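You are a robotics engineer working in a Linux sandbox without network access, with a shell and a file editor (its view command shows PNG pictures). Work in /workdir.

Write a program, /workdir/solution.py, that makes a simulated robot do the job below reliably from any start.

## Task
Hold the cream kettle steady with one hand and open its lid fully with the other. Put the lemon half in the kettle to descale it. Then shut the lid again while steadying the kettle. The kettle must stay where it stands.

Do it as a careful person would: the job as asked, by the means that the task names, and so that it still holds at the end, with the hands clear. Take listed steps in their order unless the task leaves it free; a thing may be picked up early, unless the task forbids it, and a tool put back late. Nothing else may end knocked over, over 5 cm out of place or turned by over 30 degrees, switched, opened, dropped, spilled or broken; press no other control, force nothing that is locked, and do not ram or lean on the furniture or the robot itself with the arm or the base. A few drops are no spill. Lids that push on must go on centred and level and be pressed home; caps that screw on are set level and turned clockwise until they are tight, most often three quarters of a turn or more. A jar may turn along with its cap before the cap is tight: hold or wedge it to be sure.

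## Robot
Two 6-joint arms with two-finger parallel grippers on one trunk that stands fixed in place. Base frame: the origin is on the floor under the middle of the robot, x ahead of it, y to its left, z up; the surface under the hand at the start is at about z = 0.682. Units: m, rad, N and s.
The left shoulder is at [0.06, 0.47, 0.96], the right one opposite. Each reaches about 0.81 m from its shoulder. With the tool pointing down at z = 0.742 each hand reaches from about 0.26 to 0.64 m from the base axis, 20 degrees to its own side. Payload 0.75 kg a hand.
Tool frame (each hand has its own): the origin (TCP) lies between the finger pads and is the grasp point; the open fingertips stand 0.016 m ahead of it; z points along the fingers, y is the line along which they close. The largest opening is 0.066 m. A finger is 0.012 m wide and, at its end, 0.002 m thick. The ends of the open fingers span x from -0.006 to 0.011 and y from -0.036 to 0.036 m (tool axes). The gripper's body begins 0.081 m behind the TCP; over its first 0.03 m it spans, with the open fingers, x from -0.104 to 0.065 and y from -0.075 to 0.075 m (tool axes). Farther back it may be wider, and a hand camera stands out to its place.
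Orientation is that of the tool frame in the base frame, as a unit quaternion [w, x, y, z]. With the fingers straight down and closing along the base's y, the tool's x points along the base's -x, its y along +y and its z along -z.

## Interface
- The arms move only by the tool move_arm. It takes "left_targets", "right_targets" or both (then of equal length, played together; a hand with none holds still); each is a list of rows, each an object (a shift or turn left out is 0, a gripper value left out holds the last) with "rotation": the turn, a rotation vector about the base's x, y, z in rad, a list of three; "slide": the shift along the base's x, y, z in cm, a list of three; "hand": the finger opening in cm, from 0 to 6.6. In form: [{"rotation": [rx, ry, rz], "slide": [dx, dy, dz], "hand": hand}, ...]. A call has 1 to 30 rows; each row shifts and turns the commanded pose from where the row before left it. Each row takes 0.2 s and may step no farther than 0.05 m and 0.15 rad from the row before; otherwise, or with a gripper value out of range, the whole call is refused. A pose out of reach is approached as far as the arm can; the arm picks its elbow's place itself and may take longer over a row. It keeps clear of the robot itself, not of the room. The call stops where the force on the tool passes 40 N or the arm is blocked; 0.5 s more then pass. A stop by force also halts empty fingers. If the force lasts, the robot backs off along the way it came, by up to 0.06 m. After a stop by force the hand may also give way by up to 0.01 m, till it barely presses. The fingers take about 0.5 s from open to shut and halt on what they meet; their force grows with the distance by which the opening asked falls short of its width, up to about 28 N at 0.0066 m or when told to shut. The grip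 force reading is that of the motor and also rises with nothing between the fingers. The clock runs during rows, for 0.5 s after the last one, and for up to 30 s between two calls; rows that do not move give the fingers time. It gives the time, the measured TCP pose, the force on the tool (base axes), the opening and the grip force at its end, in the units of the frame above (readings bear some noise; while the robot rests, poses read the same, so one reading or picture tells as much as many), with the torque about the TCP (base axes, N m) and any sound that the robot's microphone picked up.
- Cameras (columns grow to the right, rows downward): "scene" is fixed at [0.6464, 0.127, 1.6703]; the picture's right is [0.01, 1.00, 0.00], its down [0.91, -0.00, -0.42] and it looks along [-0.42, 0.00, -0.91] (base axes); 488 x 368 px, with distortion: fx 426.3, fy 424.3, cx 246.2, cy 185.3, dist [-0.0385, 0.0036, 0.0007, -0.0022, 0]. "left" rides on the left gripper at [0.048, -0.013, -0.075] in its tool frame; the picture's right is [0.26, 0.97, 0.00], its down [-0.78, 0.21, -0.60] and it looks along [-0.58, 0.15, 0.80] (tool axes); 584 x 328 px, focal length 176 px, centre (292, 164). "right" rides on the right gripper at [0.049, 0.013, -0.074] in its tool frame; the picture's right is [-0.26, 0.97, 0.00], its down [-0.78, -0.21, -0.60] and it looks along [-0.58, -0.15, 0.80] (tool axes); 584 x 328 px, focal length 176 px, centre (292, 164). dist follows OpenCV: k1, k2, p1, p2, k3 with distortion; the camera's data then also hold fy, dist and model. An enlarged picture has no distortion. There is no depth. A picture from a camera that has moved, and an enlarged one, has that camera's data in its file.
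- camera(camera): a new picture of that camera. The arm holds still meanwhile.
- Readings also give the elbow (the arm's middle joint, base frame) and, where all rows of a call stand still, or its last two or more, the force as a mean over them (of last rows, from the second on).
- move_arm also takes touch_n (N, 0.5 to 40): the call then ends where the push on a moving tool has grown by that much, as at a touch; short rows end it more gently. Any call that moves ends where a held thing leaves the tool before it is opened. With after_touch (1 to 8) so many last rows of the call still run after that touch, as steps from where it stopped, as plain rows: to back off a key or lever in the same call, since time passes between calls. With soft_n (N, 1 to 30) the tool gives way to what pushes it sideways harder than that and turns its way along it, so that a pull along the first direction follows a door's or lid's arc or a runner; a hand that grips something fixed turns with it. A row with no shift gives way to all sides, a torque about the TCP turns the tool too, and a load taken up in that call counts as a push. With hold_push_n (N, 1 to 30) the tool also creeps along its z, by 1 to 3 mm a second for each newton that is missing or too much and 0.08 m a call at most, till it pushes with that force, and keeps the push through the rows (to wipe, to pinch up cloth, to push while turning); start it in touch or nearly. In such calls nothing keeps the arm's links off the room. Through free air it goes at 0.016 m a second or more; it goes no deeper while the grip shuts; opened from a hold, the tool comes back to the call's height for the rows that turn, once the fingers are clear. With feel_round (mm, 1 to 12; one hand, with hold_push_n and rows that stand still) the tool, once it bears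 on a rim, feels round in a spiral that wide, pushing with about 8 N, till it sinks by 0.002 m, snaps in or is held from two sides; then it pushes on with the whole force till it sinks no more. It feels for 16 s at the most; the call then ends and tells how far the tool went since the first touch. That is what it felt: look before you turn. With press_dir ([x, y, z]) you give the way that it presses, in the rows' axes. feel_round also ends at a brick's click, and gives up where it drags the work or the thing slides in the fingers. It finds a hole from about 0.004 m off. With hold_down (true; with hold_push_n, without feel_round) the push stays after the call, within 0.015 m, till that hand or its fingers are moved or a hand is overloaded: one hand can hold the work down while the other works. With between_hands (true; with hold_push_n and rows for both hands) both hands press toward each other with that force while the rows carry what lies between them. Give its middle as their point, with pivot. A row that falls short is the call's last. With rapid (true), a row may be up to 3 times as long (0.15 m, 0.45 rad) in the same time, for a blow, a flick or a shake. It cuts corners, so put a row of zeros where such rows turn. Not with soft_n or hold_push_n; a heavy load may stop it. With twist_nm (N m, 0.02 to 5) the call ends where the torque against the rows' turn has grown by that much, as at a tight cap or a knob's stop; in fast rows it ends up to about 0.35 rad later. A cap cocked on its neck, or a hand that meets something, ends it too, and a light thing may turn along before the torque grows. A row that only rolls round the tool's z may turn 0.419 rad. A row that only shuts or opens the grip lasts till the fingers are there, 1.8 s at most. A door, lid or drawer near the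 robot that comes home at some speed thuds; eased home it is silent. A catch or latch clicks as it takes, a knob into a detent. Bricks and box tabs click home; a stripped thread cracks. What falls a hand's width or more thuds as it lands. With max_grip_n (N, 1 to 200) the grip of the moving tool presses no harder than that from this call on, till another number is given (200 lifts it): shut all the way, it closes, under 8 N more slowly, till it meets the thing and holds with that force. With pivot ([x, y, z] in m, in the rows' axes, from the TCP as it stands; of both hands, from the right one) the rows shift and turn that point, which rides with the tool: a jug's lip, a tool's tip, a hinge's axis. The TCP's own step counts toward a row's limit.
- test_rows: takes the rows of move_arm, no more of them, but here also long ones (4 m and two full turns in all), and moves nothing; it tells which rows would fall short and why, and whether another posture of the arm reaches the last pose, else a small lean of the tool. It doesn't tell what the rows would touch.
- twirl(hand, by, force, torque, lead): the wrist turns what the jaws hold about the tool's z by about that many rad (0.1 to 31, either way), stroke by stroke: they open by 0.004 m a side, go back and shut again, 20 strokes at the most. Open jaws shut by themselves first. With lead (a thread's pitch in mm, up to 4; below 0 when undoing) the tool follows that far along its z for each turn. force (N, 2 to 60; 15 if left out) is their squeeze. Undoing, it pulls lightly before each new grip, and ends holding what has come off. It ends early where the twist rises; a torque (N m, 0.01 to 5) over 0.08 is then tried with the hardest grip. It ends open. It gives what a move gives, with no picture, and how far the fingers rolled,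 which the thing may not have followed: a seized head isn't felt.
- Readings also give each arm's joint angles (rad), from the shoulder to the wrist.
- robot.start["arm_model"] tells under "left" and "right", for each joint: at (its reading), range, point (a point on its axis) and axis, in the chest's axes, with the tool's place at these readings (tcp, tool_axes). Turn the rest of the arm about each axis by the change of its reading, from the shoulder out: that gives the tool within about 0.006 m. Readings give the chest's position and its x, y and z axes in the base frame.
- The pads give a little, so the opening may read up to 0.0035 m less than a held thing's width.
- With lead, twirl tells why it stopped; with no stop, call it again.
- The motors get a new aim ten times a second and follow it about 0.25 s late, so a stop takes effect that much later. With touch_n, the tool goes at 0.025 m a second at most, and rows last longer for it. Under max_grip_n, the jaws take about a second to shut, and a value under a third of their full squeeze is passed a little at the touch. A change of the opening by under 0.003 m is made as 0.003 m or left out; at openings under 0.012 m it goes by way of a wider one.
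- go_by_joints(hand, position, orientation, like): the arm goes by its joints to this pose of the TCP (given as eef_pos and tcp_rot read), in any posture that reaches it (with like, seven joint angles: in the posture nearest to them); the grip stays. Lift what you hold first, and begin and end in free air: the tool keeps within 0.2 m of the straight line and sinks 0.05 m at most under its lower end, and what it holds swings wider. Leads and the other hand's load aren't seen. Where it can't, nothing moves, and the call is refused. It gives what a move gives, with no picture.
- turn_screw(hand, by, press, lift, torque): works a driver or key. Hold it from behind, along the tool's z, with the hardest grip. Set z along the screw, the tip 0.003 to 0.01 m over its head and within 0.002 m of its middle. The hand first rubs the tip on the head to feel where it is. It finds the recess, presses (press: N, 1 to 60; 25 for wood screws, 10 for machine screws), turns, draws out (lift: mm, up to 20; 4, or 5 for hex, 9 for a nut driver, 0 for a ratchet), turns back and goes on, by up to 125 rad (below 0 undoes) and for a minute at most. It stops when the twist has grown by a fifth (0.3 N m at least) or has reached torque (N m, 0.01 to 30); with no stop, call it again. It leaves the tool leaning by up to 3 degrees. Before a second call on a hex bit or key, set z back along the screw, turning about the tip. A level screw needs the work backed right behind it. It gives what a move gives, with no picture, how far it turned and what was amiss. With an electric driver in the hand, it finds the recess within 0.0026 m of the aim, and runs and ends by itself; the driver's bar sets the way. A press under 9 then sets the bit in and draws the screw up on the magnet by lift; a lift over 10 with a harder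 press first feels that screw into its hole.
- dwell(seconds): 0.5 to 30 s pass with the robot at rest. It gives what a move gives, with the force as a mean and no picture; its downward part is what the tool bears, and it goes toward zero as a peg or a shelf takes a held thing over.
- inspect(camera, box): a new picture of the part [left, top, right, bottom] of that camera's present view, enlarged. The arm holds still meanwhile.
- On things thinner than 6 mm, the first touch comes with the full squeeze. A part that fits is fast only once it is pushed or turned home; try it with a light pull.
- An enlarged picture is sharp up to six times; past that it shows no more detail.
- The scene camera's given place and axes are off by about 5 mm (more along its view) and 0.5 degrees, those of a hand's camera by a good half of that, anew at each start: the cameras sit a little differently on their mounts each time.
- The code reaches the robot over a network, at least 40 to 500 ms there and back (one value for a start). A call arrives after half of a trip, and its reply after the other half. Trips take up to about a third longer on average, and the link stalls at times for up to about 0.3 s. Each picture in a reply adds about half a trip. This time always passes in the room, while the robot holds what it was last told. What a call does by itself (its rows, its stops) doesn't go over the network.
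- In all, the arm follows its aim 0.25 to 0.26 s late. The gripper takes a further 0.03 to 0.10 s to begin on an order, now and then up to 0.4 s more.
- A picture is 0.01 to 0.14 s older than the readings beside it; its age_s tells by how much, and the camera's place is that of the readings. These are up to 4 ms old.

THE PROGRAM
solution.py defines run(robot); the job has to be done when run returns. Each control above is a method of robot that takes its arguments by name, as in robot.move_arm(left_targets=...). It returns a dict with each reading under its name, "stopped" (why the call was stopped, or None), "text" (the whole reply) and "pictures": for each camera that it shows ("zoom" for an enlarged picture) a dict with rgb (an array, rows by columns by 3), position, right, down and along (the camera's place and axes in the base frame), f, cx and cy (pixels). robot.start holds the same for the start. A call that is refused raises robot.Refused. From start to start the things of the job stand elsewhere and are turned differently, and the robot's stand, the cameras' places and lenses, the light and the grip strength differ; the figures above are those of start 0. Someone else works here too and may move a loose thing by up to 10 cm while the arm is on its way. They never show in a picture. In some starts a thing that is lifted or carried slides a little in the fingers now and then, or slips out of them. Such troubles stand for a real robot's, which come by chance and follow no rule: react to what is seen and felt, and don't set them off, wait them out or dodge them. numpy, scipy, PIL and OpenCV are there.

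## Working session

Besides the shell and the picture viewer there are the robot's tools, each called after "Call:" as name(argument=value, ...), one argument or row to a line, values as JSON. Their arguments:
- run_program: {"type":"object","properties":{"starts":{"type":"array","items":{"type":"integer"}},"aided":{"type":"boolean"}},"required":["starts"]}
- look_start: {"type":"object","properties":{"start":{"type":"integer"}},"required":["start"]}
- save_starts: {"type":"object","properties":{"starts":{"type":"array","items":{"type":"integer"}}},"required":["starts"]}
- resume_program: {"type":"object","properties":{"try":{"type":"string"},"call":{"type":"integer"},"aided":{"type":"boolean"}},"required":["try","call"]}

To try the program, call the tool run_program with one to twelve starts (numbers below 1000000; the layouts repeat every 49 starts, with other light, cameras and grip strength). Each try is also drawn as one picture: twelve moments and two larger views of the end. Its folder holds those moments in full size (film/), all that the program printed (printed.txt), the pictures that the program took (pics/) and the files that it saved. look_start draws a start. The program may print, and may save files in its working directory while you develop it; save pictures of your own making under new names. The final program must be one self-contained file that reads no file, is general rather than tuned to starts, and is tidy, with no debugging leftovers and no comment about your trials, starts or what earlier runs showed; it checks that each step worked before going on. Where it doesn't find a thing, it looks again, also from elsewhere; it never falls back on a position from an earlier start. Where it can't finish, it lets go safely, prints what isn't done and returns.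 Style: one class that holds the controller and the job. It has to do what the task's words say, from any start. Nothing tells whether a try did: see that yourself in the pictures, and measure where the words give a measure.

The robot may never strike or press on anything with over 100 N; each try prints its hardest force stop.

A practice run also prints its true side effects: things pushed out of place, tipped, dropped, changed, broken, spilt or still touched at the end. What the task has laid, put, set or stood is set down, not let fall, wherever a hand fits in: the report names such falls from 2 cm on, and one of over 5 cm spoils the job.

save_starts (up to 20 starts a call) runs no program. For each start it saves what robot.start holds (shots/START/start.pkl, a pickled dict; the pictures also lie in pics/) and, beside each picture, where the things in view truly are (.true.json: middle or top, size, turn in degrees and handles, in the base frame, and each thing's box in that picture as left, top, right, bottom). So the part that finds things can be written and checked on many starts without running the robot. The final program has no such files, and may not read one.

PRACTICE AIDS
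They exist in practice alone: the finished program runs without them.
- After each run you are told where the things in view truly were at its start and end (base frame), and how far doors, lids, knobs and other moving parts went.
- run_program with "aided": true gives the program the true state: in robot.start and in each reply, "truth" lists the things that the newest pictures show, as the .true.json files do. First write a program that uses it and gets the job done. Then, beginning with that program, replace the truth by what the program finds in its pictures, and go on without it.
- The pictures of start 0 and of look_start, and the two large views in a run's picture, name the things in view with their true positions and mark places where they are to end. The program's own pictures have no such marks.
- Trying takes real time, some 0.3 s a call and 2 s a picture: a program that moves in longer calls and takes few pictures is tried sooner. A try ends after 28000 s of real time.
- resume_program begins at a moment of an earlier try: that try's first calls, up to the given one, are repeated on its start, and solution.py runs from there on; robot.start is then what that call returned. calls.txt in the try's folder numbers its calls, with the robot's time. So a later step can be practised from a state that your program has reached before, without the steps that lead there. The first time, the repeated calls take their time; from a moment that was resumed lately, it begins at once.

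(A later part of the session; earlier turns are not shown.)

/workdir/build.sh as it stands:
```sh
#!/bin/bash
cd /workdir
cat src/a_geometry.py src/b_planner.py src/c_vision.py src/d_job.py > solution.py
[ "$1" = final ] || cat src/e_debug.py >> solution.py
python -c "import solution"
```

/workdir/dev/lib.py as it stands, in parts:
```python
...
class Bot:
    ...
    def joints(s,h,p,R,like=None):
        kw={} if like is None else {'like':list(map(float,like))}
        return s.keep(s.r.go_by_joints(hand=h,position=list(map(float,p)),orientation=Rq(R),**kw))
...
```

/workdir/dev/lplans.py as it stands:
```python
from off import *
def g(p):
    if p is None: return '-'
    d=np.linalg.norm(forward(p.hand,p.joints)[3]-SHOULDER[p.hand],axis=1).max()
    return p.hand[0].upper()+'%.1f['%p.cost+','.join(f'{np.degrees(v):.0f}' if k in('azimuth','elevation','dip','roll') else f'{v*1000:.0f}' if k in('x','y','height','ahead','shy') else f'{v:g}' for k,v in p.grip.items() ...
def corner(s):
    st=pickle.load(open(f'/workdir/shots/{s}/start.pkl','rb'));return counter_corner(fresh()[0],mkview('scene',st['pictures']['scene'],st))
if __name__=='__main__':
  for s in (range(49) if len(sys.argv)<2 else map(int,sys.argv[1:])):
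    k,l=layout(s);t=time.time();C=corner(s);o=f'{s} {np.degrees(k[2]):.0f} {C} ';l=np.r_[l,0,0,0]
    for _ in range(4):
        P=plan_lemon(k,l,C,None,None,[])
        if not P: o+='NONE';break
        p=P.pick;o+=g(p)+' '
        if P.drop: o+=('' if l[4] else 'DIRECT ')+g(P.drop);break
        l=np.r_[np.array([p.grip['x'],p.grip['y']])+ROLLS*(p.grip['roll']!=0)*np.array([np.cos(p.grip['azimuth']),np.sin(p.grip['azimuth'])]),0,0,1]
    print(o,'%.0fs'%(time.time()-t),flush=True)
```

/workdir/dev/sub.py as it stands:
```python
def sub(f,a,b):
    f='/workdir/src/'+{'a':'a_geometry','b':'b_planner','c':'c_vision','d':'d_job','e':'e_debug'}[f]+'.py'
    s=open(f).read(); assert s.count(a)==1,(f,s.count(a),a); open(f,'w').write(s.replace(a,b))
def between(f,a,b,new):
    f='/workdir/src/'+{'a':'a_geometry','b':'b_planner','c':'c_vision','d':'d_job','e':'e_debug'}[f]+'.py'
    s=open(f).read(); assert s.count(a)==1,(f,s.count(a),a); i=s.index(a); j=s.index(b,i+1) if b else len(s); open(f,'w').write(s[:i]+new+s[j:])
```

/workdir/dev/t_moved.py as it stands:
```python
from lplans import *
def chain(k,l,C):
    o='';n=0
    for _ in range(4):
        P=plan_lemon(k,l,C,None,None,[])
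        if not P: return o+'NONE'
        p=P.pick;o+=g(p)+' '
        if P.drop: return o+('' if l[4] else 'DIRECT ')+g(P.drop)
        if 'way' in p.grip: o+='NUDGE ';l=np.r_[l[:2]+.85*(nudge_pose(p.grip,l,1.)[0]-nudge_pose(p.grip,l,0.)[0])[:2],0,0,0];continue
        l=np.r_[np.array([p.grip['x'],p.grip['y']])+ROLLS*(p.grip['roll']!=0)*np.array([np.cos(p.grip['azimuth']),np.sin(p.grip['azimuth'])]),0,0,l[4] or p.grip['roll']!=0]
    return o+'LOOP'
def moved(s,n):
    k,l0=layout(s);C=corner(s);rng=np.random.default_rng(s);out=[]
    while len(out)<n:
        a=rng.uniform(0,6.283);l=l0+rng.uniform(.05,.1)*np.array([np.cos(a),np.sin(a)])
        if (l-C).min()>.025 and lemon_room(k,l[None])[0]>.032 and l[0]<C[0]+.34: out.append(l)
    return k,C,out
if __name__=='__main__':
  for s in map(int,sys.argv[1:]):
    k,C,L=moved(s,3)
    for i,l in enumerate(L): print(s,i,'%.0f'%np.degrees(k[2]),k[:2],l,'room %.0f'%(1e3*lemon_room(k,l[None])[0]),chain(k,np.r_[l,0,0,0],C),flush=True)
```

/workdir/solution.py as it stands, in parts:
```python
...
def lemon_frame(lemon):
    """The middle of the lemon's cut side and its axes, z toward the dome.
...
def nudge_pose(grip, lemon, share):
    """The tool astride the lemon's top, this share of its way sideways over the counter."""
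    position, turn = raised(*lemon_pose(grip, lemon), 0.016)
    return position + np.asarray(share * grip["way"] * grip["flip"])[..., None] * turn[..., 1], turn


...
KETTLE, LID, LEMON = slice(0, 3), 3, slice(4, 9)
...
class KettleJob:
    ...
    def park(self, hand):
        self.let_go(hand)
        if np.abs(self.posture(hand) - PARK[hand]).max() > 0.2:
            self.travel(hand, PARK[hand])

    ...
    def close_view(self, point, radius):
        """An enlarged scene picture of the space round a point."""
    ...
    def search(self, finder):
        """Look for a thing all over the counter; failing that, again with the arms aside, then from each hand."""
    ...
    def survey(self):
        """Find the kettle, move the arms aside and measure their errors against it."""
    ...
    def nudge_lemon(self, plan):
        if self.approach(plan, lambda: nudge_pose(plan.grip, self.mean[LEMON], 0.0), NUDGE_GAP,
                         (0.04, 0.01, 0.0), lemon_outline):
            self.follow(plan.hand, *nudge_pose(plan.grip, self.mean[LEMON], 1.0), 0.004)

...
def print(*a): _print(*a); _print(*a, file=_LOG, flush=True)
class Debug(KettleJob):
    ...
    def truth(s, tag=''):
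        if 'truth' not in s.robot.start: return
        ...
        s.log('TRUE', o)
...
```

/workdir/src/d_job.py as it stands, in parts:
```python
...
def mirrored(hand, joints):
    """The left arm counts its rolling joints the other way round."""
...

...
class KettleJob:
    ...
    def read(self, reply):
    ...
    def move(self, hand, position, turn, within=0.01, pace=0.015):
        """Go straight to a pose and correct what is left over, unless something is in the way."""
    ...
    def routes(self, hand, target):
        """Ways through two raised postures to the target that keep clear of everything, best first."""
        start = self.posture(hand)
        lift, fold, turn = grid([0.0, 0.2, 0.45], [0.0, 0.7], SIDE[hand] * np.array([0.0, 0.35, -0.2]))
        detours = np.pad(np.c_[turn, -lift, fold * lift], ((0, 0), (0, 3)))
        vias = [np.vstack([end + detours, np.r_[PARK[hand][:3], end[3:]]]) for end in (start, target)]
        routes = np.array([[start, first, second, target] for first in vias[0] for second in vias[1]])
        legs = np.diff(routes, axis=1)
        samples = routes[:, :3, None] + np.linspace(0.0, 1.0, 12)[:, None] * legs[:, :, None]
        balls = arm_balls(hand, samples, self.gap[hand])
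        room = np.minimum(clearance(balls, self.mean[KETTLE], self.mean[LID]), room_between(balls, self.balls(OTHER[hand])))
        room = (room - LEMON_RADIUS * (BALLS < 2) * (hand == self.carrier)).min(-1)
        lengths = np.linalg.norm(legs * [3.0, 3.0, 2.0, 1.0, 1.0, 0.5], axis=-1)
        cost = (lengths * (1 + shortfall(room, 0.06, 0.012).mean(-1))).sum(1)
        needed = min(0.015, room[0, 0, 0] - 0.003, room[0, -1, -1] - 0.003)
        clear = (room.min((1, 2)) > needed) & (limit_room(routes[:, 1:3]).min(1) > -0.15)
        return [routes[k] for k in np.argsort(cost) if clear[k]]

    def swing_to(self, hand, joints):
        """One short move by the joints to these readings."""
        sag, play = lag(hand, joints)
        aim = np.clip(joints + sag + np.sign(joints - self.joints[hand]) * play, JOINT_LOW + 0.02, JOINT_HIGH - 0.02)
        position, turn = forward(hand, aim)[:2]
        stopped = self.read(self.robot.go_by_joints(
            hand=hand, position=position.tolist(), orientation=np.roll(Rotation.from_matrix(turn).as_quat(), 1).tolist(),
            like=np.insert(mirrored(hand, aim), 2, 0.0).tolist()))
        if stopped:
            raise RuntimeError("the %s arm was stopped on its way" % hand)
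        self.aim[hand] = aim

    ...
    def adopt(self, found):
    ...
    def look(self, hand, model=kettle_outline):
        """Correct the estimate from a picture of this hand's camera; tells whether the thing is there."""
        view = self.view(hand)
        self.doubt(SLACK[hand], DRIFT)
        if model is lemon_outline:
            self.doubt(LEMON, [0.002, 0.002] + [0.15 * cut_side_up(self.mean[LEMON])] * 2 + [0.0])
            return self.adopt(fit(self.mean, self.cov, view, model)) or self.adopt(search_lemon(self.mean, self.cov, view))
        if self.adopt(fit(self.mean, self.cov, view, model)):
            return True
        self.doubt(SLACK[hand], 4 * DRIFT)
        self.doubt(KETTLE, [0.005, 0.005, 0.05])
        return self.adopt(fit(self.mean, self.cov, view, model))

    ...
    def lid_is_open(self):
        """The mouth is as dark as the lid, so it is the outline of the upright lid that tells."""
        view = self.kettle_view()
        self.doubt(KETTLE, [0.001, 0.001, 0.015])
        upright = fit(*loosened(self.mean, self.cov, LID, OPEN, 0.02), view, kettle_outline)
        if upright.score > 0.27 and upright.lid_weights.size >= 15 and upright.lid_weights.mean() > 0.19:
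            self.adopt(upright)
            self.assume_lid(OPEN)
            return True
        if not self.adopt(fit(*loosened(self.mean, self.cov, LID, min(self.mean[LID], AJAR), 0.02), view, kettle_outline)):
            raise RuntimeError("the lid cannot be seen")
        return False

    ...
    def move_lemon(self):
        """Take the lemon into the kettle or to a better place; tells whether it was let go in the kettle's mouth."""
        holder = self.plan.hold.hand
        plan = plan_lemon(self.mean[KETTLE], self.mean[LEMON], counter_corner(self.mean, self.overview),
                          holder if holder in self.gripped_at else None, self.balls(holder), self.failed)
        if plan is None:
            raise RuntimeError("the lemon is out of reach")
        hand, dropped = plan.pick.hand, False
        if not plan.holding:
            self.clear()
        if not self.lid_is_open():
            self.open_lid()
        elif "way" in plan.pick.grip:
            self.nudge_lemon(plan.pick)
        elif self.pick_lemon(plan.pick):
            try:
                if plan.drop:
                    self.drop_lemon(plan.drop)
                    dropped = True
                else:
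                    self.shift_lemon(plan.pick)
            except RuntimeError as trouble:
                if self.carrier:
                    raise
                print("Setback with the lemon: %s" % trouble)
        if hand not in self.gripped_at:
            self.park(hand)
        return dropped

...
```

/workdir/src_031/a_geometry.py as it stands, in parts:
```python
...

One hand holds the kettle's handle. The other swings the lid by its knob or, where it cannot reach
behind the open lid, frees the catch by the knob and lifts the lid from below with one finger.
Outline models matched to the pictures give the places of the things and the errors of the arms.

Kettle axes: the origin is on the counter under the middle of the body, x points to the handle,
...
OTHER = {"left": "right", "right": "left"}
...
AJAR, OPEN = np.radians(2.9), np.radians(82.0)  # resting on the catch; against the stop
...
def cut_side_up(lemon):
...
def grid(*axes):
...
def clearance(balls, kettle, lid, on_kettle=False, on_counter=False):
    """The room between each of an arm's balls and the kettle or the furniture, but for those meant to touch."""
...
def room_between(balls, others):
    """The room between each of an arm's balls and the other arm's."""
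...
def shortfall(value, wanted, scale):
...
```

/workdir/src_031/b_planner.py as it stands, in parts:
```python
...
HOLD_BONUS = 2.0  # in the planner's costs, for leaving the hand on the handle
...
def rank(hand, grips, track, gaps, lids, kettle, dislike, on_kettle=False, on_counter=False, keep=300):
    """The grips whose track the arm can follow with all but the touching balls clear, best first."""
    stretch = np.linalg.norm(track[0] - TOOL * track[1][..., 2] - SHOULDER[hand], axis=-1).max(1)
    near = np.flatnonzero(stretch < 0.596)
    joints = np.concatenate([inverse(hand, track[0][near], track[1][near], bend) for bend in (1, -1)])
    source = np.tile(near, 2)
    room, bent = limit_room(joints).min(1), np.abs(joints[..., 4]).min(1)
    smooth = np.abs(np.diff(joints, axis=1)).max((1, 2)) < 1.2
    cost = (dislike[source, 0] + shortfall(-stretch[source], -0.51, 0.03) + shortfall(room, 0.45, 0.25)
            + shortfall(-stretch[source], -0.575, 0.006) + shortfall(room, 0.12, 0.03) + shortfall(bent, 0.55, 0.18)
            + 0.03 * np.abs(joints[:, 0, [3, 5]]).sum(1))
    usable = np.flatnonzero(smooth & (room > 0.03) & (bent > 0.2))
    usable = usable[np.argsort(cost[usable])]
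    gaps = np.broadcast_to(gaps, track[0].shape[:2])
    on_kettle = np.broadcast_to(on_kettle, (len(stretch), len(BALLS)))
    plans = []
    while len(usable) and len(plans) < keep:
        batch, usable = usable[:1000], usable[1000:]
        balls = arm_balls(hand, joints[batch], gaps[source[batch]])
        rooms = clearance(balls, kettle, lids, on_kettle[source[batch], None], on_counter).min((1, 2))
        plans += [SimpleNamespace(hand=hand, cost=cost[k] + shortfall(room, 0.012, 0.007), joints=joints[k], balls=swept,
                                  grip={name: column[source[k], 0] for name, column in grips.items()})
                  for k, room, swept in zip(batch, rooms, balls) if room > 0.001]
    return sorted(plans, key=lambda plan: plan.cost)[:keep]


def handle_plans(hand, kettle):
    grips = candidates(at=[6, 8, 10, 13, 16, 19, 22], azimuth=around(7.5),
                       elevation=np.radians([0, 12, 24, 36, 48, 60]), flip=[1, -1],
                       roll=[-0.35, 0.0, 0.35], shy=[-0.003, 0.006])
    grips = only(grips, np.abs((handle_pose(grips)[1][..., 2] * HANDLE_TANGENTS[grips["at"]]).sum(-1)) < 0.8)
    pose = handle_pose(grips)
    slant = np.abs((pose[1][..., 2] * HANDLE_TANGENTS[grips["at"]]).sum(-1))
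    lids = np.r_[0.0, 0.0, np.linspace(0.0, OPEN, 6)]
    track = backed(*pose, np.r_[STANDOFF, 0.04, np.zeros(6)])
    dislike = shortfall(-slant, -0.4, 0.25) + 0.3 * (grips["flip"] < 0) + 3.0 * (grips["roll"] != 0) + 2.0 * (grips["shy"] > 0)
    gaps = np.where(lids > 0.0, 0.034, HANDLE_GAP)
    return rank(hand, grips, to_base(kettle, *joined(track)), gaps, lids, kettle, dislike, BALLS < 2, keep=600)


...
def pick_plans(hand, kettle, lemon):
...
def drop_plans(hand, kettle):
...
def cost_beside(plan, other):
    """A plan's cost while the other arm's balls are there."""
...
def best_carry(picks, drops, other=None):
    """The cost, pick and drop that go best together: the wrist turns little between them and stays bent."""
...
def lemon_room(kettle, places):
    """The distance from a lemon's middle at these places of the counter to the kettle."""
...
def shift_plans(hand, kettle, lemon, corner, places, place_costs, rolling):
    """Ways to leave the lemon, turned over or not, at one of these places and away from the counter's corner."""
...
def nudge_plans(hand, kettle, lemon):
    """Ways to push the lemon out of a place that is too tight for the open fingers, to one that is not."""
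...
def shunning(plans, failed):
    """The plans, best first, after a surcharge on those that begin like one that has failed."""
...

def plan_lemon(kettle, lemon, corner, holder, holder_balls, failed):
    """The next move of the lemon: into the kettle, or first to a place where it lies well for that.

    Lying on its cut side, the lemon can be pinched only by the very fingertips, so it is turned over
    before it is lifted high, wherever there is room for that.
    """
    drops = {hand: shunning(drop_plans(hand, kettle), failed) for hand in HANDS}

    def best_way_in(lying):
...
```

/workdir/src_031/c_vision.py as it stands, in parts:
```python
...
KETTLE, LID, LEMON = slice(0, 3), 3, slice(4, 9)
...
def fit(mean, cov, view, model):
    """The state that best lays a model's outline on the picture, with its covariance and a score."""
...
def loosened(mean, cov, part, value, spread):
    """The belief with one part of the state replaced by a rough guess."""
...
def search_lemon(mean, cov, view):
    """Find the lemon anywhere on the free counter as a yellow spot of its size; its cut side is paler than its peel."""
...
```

```bash
cd /workdir; ./build.sh; (cd dev; timeout 250 python t_moved.py 0 12 22 > /tmp/before.txt); cat > /tmp/e.py <<'EOF'
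from sub import *
between('b','def plan_lemon(','' ,'''def lemon_move(kind, cost, pick, drop=None, holding=False):
    """A "drop" into the kettle, a "shift" or a "nudge", with the other hand holding the kettle or parked."""
    return SimpleNamespace(kind=kind, cost=cost - HOLD_BONUS * holding, pick=pick, drop=drop, holding=holding)


def cheapest(moves):
    return min(moves, key=lambda move: move.cost)


def plan_lemon(kettle, lemon, corner, holder, holder_balls, failed):
    """The next move of the lemon: into the kettle, or first to a place where it lies well for that.

    Lying on its cut side, the lemon can be pinched only by the very fingertips, so it is turned over
    before it is lifted high, wherever there is room for that.
    """
    drops = {hand: shunning(drop_plans(hand, kettle), failed) for hand in HANDS}

    def best_way_in(lying):
        picks = {hand: shunning(pick_plans(hand, kettle, lying), failed) for hand in HANDS}
        ways = [lemon_move("drop", *best_carry(picks[hand], drops[hand])) for hand in HANDS]
        if holder:
            ways.append(lemon_move("drop", *best_carry(picks[OTHER[holder]], drops[OTHER[holder]], holder_balls), True))
        return cheapest(ways)

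    pinched = not cut_side_up(lemon)
    moves = [best_way_in(lemon)]
    moves[0].cost += 40.0 * pinched
    if moves[0].cost > 8.0:
        places = np.stack(grid(np.arange(corner[0] + 0.05, 0.53, 0.03), np.arange(corner[1] + 0.05, 0.1, 0.03)), 1)
        places = places[lemon_room(kettle, places) > 0.048]
        costs = 6.0 + np.array([best_way_in(np.r_[place, 0.0, 0.0, 1.0]).cost for place in places])
        costs = np.minimum(costs, (costs + 12.0 + 60.0 * cdist(places, places)).min(1))
        for rolling, surcharge in [(True, 0.0), (False, 45.0)] if pinched else [(False, 0.0)]:
            if cheapest(moves).cost < surcharge:
                break
            for hand in HANDS:
                plans = shift_plans(hand, kettle, lemon, corner, places, costs + surcharge, rolling)
                for plan in shunning(plans, failed):
                    moves.append(lemon_move("shift", plan.cost, plan))
                    if holder == OTHER[hand]:
                        moves.append(lemon_move("shift", cost_beside(plan, holder_balls), plan, holding=True))
    if pinched and cheapest(moves).cost > 60.0:
        moves += [lemon_move("nudge", plan.cost + 50.0, plan)
                  for hand in HANDS for plan in shunning(nudge_plans(hand, kettle, lemon), failed)]
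    return cheapest(moves) if np.isfinite(cheapest(moves).cost) else None


''')
sub('b','''    cost = (dislike[source, 0]''','''    cost = (dislike[source, 0]''')
sub('b','''        plans += [SimpleNamespace(hand=hand, cost=cost[k] + shortfall(room, 0.012, 0.007), joints=joints[k], balls=swept,
                                  grip={name: column[source[k], 0] for name, column in grips.items()})
''','''        plans += [SimpleNamespace(hand=hand, cost=cost[k] + shortfall(room, 0.012, 0.007), joints=joints[k],
                                  balls=swept, grip={name: column[source[k], 0] for name, column in grips.items()})
''')
sub('b','''    dislike = shortfall(-slant, -0.4, 0.25) + 0.3 * (grips["flip"] < 0) + 3.0 * (grips["roll"] != 0) + 2.0 * (grips["shy"] > 0)
''','''    dislike = (shortfall(-slant, -0.4, 0.25) + 0.3 * (grips["flip"] < 0) + 3.0 * (grips["roll"] != 0)
               + 2.0 * (grips["shy"] > 0))
''')
sub('d','''        room = np.minimum(clearance(balls, self.mean[KETTLE], self.mean[LID]), room_between(balls, self.balls(OTHER[hand])))
''','''        room = np.minimum(clearance(balls, self.mean[KETTLE], self.mean[LID]),
                          room_between(balls, self.balls(OTHER[hand])))
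''')
sub('d','''        stopped = self.read(self.robot.go_by_joints(
            hand=hand, position=position.tolist(), orientation=np.roll(Rotation.from_matrix(turn).as_quat(), 1).tolist(),
            like=np.insert(mirrored(hand, aim), 2, 0.0).tolist()))
        if stopped:
''','''        quaternion, like = np.roll(Rotation.from_matrix(turn).as_quat(), 1), np.insert(mirrored(hand, aim), 2, 0.0)
        if self.read(self.robot.go_by_joints(hand=hand, position=position.tolist(),
                                             orientation=quaternion.tolist(), like=like.tolist())):
''')
sub('d','''            return self.adopt(fit(self.mean, self.cov, view, model)) or self.adopt(search_lemon(self.mean, self.cov, view))
''','''            return (self.adopt(fit(self.mean, self.cov, view, model))
                    or self.adopt(search_lemon(self.mean, self.cov, view)))
''')
sub('d','''        if not self.adopt(fit(*loosened(self.mean, self.cov, LID, min(self.mean[LID], AJAR), 0.02), view, kettle_outline)):
''','''        down = fit(*loosened(self.mean, self.cov, LID, min(self.mean[LID], AJAR), 0.02), view, kettle_outline)
        if not self.adopt(down):
''')
sub('d','''        elif "way" in plan.pick.grip:
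''','''        elif plan.kind == "nudge":
''')
sub('d','''                if plan.drop:
''','''                if plan.kind == "drop":
''')
sub('a','''One hand holds the kettle's handle. The other swings the lid by its knob or, where it cannot reach
behind the open lid, frees the catch by the knob and lifts the lid from below with one finger.
Outline models matched to the pictures give the places of the things and the errors of the arms.
''','''One hand holds the kettle by its handle or, where that is out of reach, by its spout. The other swings
the lid by its knob or, where it cannot reach behind the open lid, frees the catch by the knob and lifts
the lid from below with one finger. The lemon is turned onto its peel, where it can be gripped firmly,
and is then lowered into the kettle's mouth. Outline models matched to the pictures give the places of
the things and the errors of the arms.
''')
EOF
cd dev; PYTHONPATH=. python /tmp/e.py; cd ..; ./build.sh; (cd dev; timeout 250 python t_moved.py 0 12 22 > /tmp/after.txt); diff /tmp/before.txt /tmp/after.txt && cat /tmp/after.txt; awk 'length>120{print FILENAME": "FNR": "length}' src/[a-d]*.py
```

```text
0 0 -147 [0.447 0.154] [ 0.426 -0.081] room 159 R10.5[270,1,44,0,-180,358,-26]455 L1.4[120,65,1]529 L0.8[230,57,1,0,8,3,0]487
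0 1 -147 [0.447 0.154] [ 0.516 -0.02 ] room 110 R13.8[195,-1,48,8,180,417,-18]536 L2.1[170,57,1]535 L1.3[220,57,-1,0,8,3,0]512
0 2 -147 [0.447 0.154] [ 0.504 -0.121] room 204 R11.7[180,-1,48,8,180,418,-56]479 L2.6[150,57,-1]533 L0.8[220,57,1,0,8,3,0]512
12 0 178 [0.538 0.017] [ 0.555 -0.101] room 42 R19.6[255,1,44,0,-180,504,-207]525 R0.1[260,65,1]455 R9.9[90,15,1,12,18,12,0]565
12 1 178 [0.538 0.017] [ 0.497 -0.106] room 53 R17.9[255,1,44,0,-180,474,-147]473 R0.1[270,65,1]464 R9.9[90,15,1,12,18,12,0]565
12 2 178 [0.538 0.017] [ 0.506 -0.205] room 147 R17.0[180,1,44,0,180,496,-206]418 R0.1[270,65,1]451 R9.9[90,15,1,12,18,12,0]565
22 0 -154 [0.435 0.163] [0.478 0.01 ] room 82 R12.7[195,1,44,0,180,425,-18]535 L1.2[140,65,1]527 L0.8[230,57,1,0,8,3,0]492
22 1 -154 [0.435 0.163] [0.588 0.009] room 140 NONE
22 2 -154 [0.435 0.163] [ 0.422 -0.01 ] room 96 R10.2[195,-1,48,8,180,425,-18]494 L1.2[140,65,1]527 L0.8[230,57,1,0,8,3,0]492
```

```bash
cd /workdir; ./build.sh; cat >> solution.py <<'EOF'
def run(robot):
    d = Debug(robot); d.truth(); d.survey()
    for k in range(3):
        d.search(search_lemon)
        d.adopt(search_lemon(d.mean, d.cov, d.close_view(lemon_frame(d.mean[LEMON])[0], 0.08)))
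        plans = sorted([p for h in HANDS for p in nudge_plans(h, d.mean[KETTLE], d.mean[LEMON]) if abs(np.degrees(p.grip['elevation']) - (44, 53, 65)[k]) < 1], key=lambda p: p.cost)
        if not plans: print('no plan'); continue
        p = plans[0]; want = np.subtract(*[nudge_pose(p.grip, d.mean[LEMON], s)[0][:2] for s in (1.0, 0.0)])
        d.truth(); a = np.array(d.tr['lemon half']['centre'])
        d.nudge_lemon(p); d.park(p.hand); d.truth(); b = np.array(d.tr['lemon half']['centre'])
        print(p.hand, 'el %.0f' % np.degrees(p.grip['elevation']), 'want', np.round(want * 1e3), 'got', np.round((b - a) * 1e3), 'tilt', d.tr['lemon half']['tilt'])
EOF
```

```text
(no output)
```

Call:
run_program(
  starts=[0,12,41,45],
  aided=true,
)

```text
start 0: the program ran to its end; ended at 97 s after 81 calls; force stops 0; side effects: none; picture: runs/034_start0/film.png
truly, at the start (base frame, m): kettle middle [0.421, 0.137, 0.78], turned -147.0 degrees; kettle lid middle [0.444, 0.152, 0.881], turned to -0.0 degrees (shut 0.0, open 82.0); lemon half middle [0.467, -0.033, 0.695], turned 85.0 degrees; lid middle [0.52, 0.365, 0.777], turned -81.0 degrees; kettle switch middle [0.348, 0.205, 0.704], turned to -0.0 degrees (shut 0.0, open 14.0)
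truly, at the end (base frame, m): kettle middle [0.421, 0.137, 0.78], turned -147.0 degrees; kettle lid middle [0.444, 0.152, 0.881], turned to -0.0 degrees (shut 0.0, open 82.0); lemon half middle [0.428, -0.112, 0.695], turned 72.0 degrees; lid middle [0.52, 0.365, 0.777], turned -81.0 degrees; apricot jam jar middle [0.52, 0.365, 0.731], turned -81.0 degrees; slice of bread middle [0.449, 0.56, 0.694]
truly, parts that move: kettle lid turns from 0 (shut) to 82 (open) degrees: -0 at the start, -0 to -0 on the way, -0 at the end; kettle switch turns from 0 (shut) to 14 (open) degrees: -0 at the start, -0 to -0 on the way, -0 at the end; left ring knob turns from 0 (shut) to 160 (open) degrees: 0 at the start, 0 to 0 on the way, 0 at the end
right el 44 want [  8. -44.] got [ -1. -37.   0.] tilt 0
right el 53 want [  0. -45.] got [  1. -45.   0.] tilt 0
right el 65 want [-45.   0.] got [-39.   3.   0.] tilt 0

start 12: the program ran to its end; ended at 95 s after 74 calls; force stops 0; side effects: none; picture: runs/034_start12/film.png
truly, at the start (base frame, m): kettle middle [0.507, 0.018, 0.78], turned 178.0 degrees; kettle lid middle [0.535, 0.017, 0.881], turned to -0.0 degrees (shut 0.0, open 82.0); lemon half middle [0.533, -0.156, 0.695], turned 130.0 degrees; lid middle [0.52, 0.215, 0.777], turned -81.0 degrees; kettle switch middle [0.486, 0.115, 0.704], turned to -0.0 degrees (shut 0.0, open 14.0); apricot jam jar middle [0.52, 0.215, 0.731], turned -81.0 degrees
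truly, at the end (base frame, m): kettle middle [0.507, 0.018, 0.78], turned 178.0 degrees; kettle lid middle [0.535, 0.017, 0.881], turned to -0.0 degrees (shut 0.0, open 82.0); lemon half middle [0.429, -0.123, 0.695], turned 123.0 degrees; bread tray middle [0.45, 0.48, 0.704], turned -90.0 degrees; slice of bread middle [0.449, 0.41, 0.694]; toaster browning dial middle [0.573, 0.44, 0.751], turned to 90.0 degrees (shut 0.0, open 180.0); slice of bread middle [0.449, 0.55, 0.694]
truly, parts that move: kettle lid turns from 0 (shut) to 82 (open) degrees: -0 at the start, -0 to -0 on the way, -0 at the end; kettle switch turns from 0 (shut) to 14 (open) degrees: -0 at the start, -0 to -0 on the way, -0 at the end; toaster browning dial turns from 0 (shut) to 180 (open) degrees: 90 at the start, 90 to 90 on the way, 90 at the end; igniter button slides from 0 (shut) to 4 (open) mm: -0 at the start, -0 to -0 on the way, -0 at the end; match box lid turns from 0 (shut) to 88 (open) degrees: -0 at the start, -0 to -0 on the way, -0 at the end
right el 44 want [-42.  15.] got [-63.  58.   0.] tilt 0
right el 53 want [  0. -30.] got [ -4. -27.   0.] tilt 0
right el 65 want [-45.   0.] got [-37.   2.   0.] tilt 0

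start 41: the program ran to its end; ended at 116 s after 75 calls; force stops 0; side effects: none; picture: runs/034_start41/film.png
truly, at the start (base frame, m): kettle middle [0.468, 0.047, 0.78], turned 106.0 degrees; kettle lid middle [0.476, 0.02, 0.881], turned to -0.0 degrees (shut 0.0, open 82.0); lemon half middle [0.456, -0.174, 0.695], turned 21.0 degrees; lid middle [0.52, 0.265, 0.777], turned -81.0 degrees; apricot jam jar middle [0.52, 0.265, 0.731], turned -81.0 degrees; kettle switch middle [0.554, 0.097, 0.704], turned to -0.0 degrees (shut 0.0, open 14.0); lid middle [0.63, 0.31, 0.777], turned -76.0 degrees
truly, at the end (base frame, m): kettle middle [0.468, 0.047, 0.78], turned 106.0 degrees; kettle lid middle [0.476, 0.02, 0.881], turned to -0.0 degrees (shut 0.0, open 82.0); lemon half middle [0.471, -0.172, 0.695], turned 30.0 degrees; lid middle [0.52, 0.265, 0.777], turned -81.0 degrees; slice of bread middle [0.449, 0.46, 0.694]; bread tray middle [0.45, 0.53, 0.704], turned -90.0 degrees; toaster browning dial middle [0.573, 0.49, 0.751], turned to 90.0 degrees (shut 0.0, open 180.0)
truly, parts that move: kettle lid turns from 0 (shut) to 82 (open) degrees: -0 at the start, -0 to -0 on the way, -0 at the end; kettle switch turns from 0 (shut) to 14 (open) degrees: -0 at the start, -0 to -0 on the way, -0 at the end; toaster browning dial turns from 0 (shut) to 180 (open) degrees: 90 at the start, 90 to 90 on the way, 90 at the end; igniter button slides from 0 (shut) to 4 (open) mm: -0 at the start, -0 to -0 on the way, -0 at the end; left ring knob turns from 0 (shut) to 160 (open) degrees: 0 at the start, 0 to 0 on the way, 0 at the end; match box lid turns from 0 (shut) to 88 (open) degrees: -0 at the start, -0 to -0 on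 the way, -0 at the end
right el 44 want [-42.  15.] got [-44.   5.   0.] tilt 0
right el 53 want [ -5. -30.] got [-15. -26.   0.] tilt 0
right el 65 want [10. 28.] got [74. 23.  0.] tilt 0

start 45: the program ran to its end; ended at 101 s after 83 calls; force stops 0; side effects: none; picture: runs/034_start45/film.png
truly, at the start (base frame, m): kettle middle [0.461, 0.065, 0.78], turned 22.0 degrees; kettle lid middle [0.435, 0.055, 0.881], turned to -0.0 degrees (shut 0.0, open 82.0); lemon half middle [0.384, -0.177, 0.695], turned 106.0 degrees; lid middle [0.52, 0.315, 0.777], turned -81.0 degrees; kettle switch middle [0.519, -0.016, 0.704], turned to -0.0 degrees (shut 0.0, open 14.0)
truly, at the end (base frame, m): kettle middle [0.461, 0.065, 0.78], turned 22.0 degrees; kettle lid middle [0.435, 0.055, 0.881], turned to -0.0 degrees (shut 0.0, open 82.0); lemon half middle [0.34, -0.127, 0.695], turned 105.0 degrees; lid middle [0.52, 0.315, 0.777], turned -81.0 degrees; slice of bread middle [0.449, 0.51, 0.694]
truly, parts that move: kettle lid turns from 0 (shut) to 82 (open) degrees: -0 at the start, -0 to -0 on the way, -0 at the end; kettle switch turns from 0 (shut) to 14 (open) degrees: -0 at the start, -0 to -0 on the way, -0 at the end; igniter button slides from 0 (shut) to 4 (open) mm: -0 at the start, -0 to -0 on the way, -0 at the end; left ring knob turns from 0 (shut) to 160 (open) degrees: 0 at the start, 0 to 0 on the way, 0 at the end
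right el 44 want [-19.  23.] got [-20.  24.   0.] tilt 0
right el 53 want [ 0. 30.] got [ 5. 29.  0.] tilt 0
right el 65 want [-28. -10.] got [-29.  -3.   0.] tilt 0
```

```bash
cd /workdir; grep -E "TRUE|see|> nudge|follow" runs/034_start12/log.txt | sed -n 9,22p | cut -c1-150; echo; grep -E "TRUE|see|> nudge|follow" runs/034_start41/log.txt | tail -12 | cut -c1-150; ./build.sh; tail -5 solution.py
```

```text
   10  see 9 scene 0.66 n55 s0 ok K [0.529 0.021 3.112] lid 0.0 L [ 0.524 -0.149 -0.    -0.    -0.   ] 
   10  see 10 scene 0.59 n55 s0 ok K [0.529 0.021 3.113] lid 0.0 L [ 0.524 -0.151  0.     0.    -0.   ] 
   10  TRUE  K [0.507, 0.018] 178.0 tilt 0 lid -0.0 L [0.533, -0.156, 0.695] tilt 0
   10  > nudge_lemon
   26   see 11 right 0.75 n64 s1 ok K [0.529 0.022 3.112] lid 0.0 L [ 0.524 -0.15  -0.     0.    -0.   ] [ -6.  -8.  -5. -13.  30. -32.]
   28   see 12 right 0.00 n62 s0 BAD K [0.529 0.022 3.112] lid 0.0 L [ 0.524 -0.15  -0.     0.    -0.   ] [ -7.  -9.  -5. -14.  30. -32.]
   28   see 12 right 0.64 n52 s4 ok K [0.529 0.02  3.113] lid 0.0 L [ 0.459 -0.097 -0.    -0.    -0.   ] [-14.  -6.  -4. -17.  25. -33.]
   28  TRUE after nudge_lemon K [0.507, 0.018] 178.0 tilt 0 lid -0.0 L [0.47, -0.098, 0.695] tilt 0
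   40  TRUE  K [0.507, 0.018] 178.0 tilt 0 lid -0.0 L [0.47, -0.098, 0.695] tilt 0
   40  see 13 scene 0.64 n59 s0 ok K [0.53  0.02  3.113] lid 0.0 L [ 0.46  -0.094 -0.    -0.    -0.   ] 
   40  see 14 scene 0.54 n59 s0 ok K [0.53  0.02  3.113] lid 0.0 L [ 0.461 -0.095  0.    -0.     0.   ] 
   40  TRUE  K [0.507, 0.018] 178.0 tilt 0 lid -0.0 L [0.47, -0.098, 0.695] tilt 0
   40  > nudge_lemon
   50   see 15 right 0.83 n65 s3 ok K [0.532 0.02  3.113] lid 0.0 L [ 0.464 -0.094  0.    -0.     0.   ] [ -4. -11.  10.  27.  46. -45.]

   80   TRUE  K [0.468, 0.047] 106.0 tilt 0 lid -0.0 L [0.398, -0.195, 0.695] tilt 0
   80  TRUE after nudge_lemon K [0.468, 0.047] 106.0 tilt 0 lid -0.0 L [0.398, -0.195, 0.695] tilt 0
   93  TRUE  K [0.468, 0.047] 106.0 tilt 0 lid -0.0 L [0.397, -0.195, 0.695] tilt 0
   93  see 19 scene 0.68 n59 s1 ok K [0.48  0.016 1.862] lid 0.3 L [ 0.399 -0.194  0.    -0.     0.   ] 
   93  see 20 scene 0.63 n59 s0 ok K [0.48  0.017 1.862] lid 0.3 L [ 0.4   -0.195  0.    -0.     0.   ] 
   93  TRUE  K [0.468, 0.047] 106.0 tilt 0 lid -0.0 L [0.397, -0.195, 0.695] tilt 0
   93  > nudge_lemon
  104   see 21 right 0.79 n63 s4 ok K [0.481 0.017 1.862] lid 0.3 L [ 0.402 -0.196  0.    -0.     0.   ] [ 17.  -6. -10. -77.  29. -23.]
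  106   see 22 right 0.00 n63 s0 BAD K [0.481 0.017 1.862] lid 0.3 L [ 0.402 -0.196  0.    -0.     0.   ] [ 17.  -6. -10. -77.  29. -23.]
  106   see 22 right 0.80 n21 s8 BAD K [0.479 0.018 1.861] lid 0.3 L [ 0.473 -0.164 -0.     0.    -0.   ] [ 24.  -5.  -7. -77.  27. -29.]
  106  TRUE after nudge_lemon K [0.468, 0.047] 106.0 tilt 0 lid -0.0 L [0.471, -0.172, 0.695] tilt 0
  116  TRUE  K [0.468, 0.047] 106.0 tilt 0 lid -0.0 L [0.471, -0.172, 0.695] tilt 0
for _n in 'hold_kettle grip_knob free_catch get_under_lid lift_with_finger open_lid pick_lemon nudge_lemon shift_lemon drop_lemon lower_with_fingers lower_by_knob search_from press_home shut_lid recover'.split(): _wrap(_n)
def run(robot):
    t = _t.time(); d = Debug(robot)
    try: d.run()
    finally: _p.dump(d.rec, open('rec.pkl', 'wb')); _p.dump(d.views, open('views.pkl', 'wb')); print('real %.0f s, robot %.0f s' % (_t.time() - t, d.last['time']))
```

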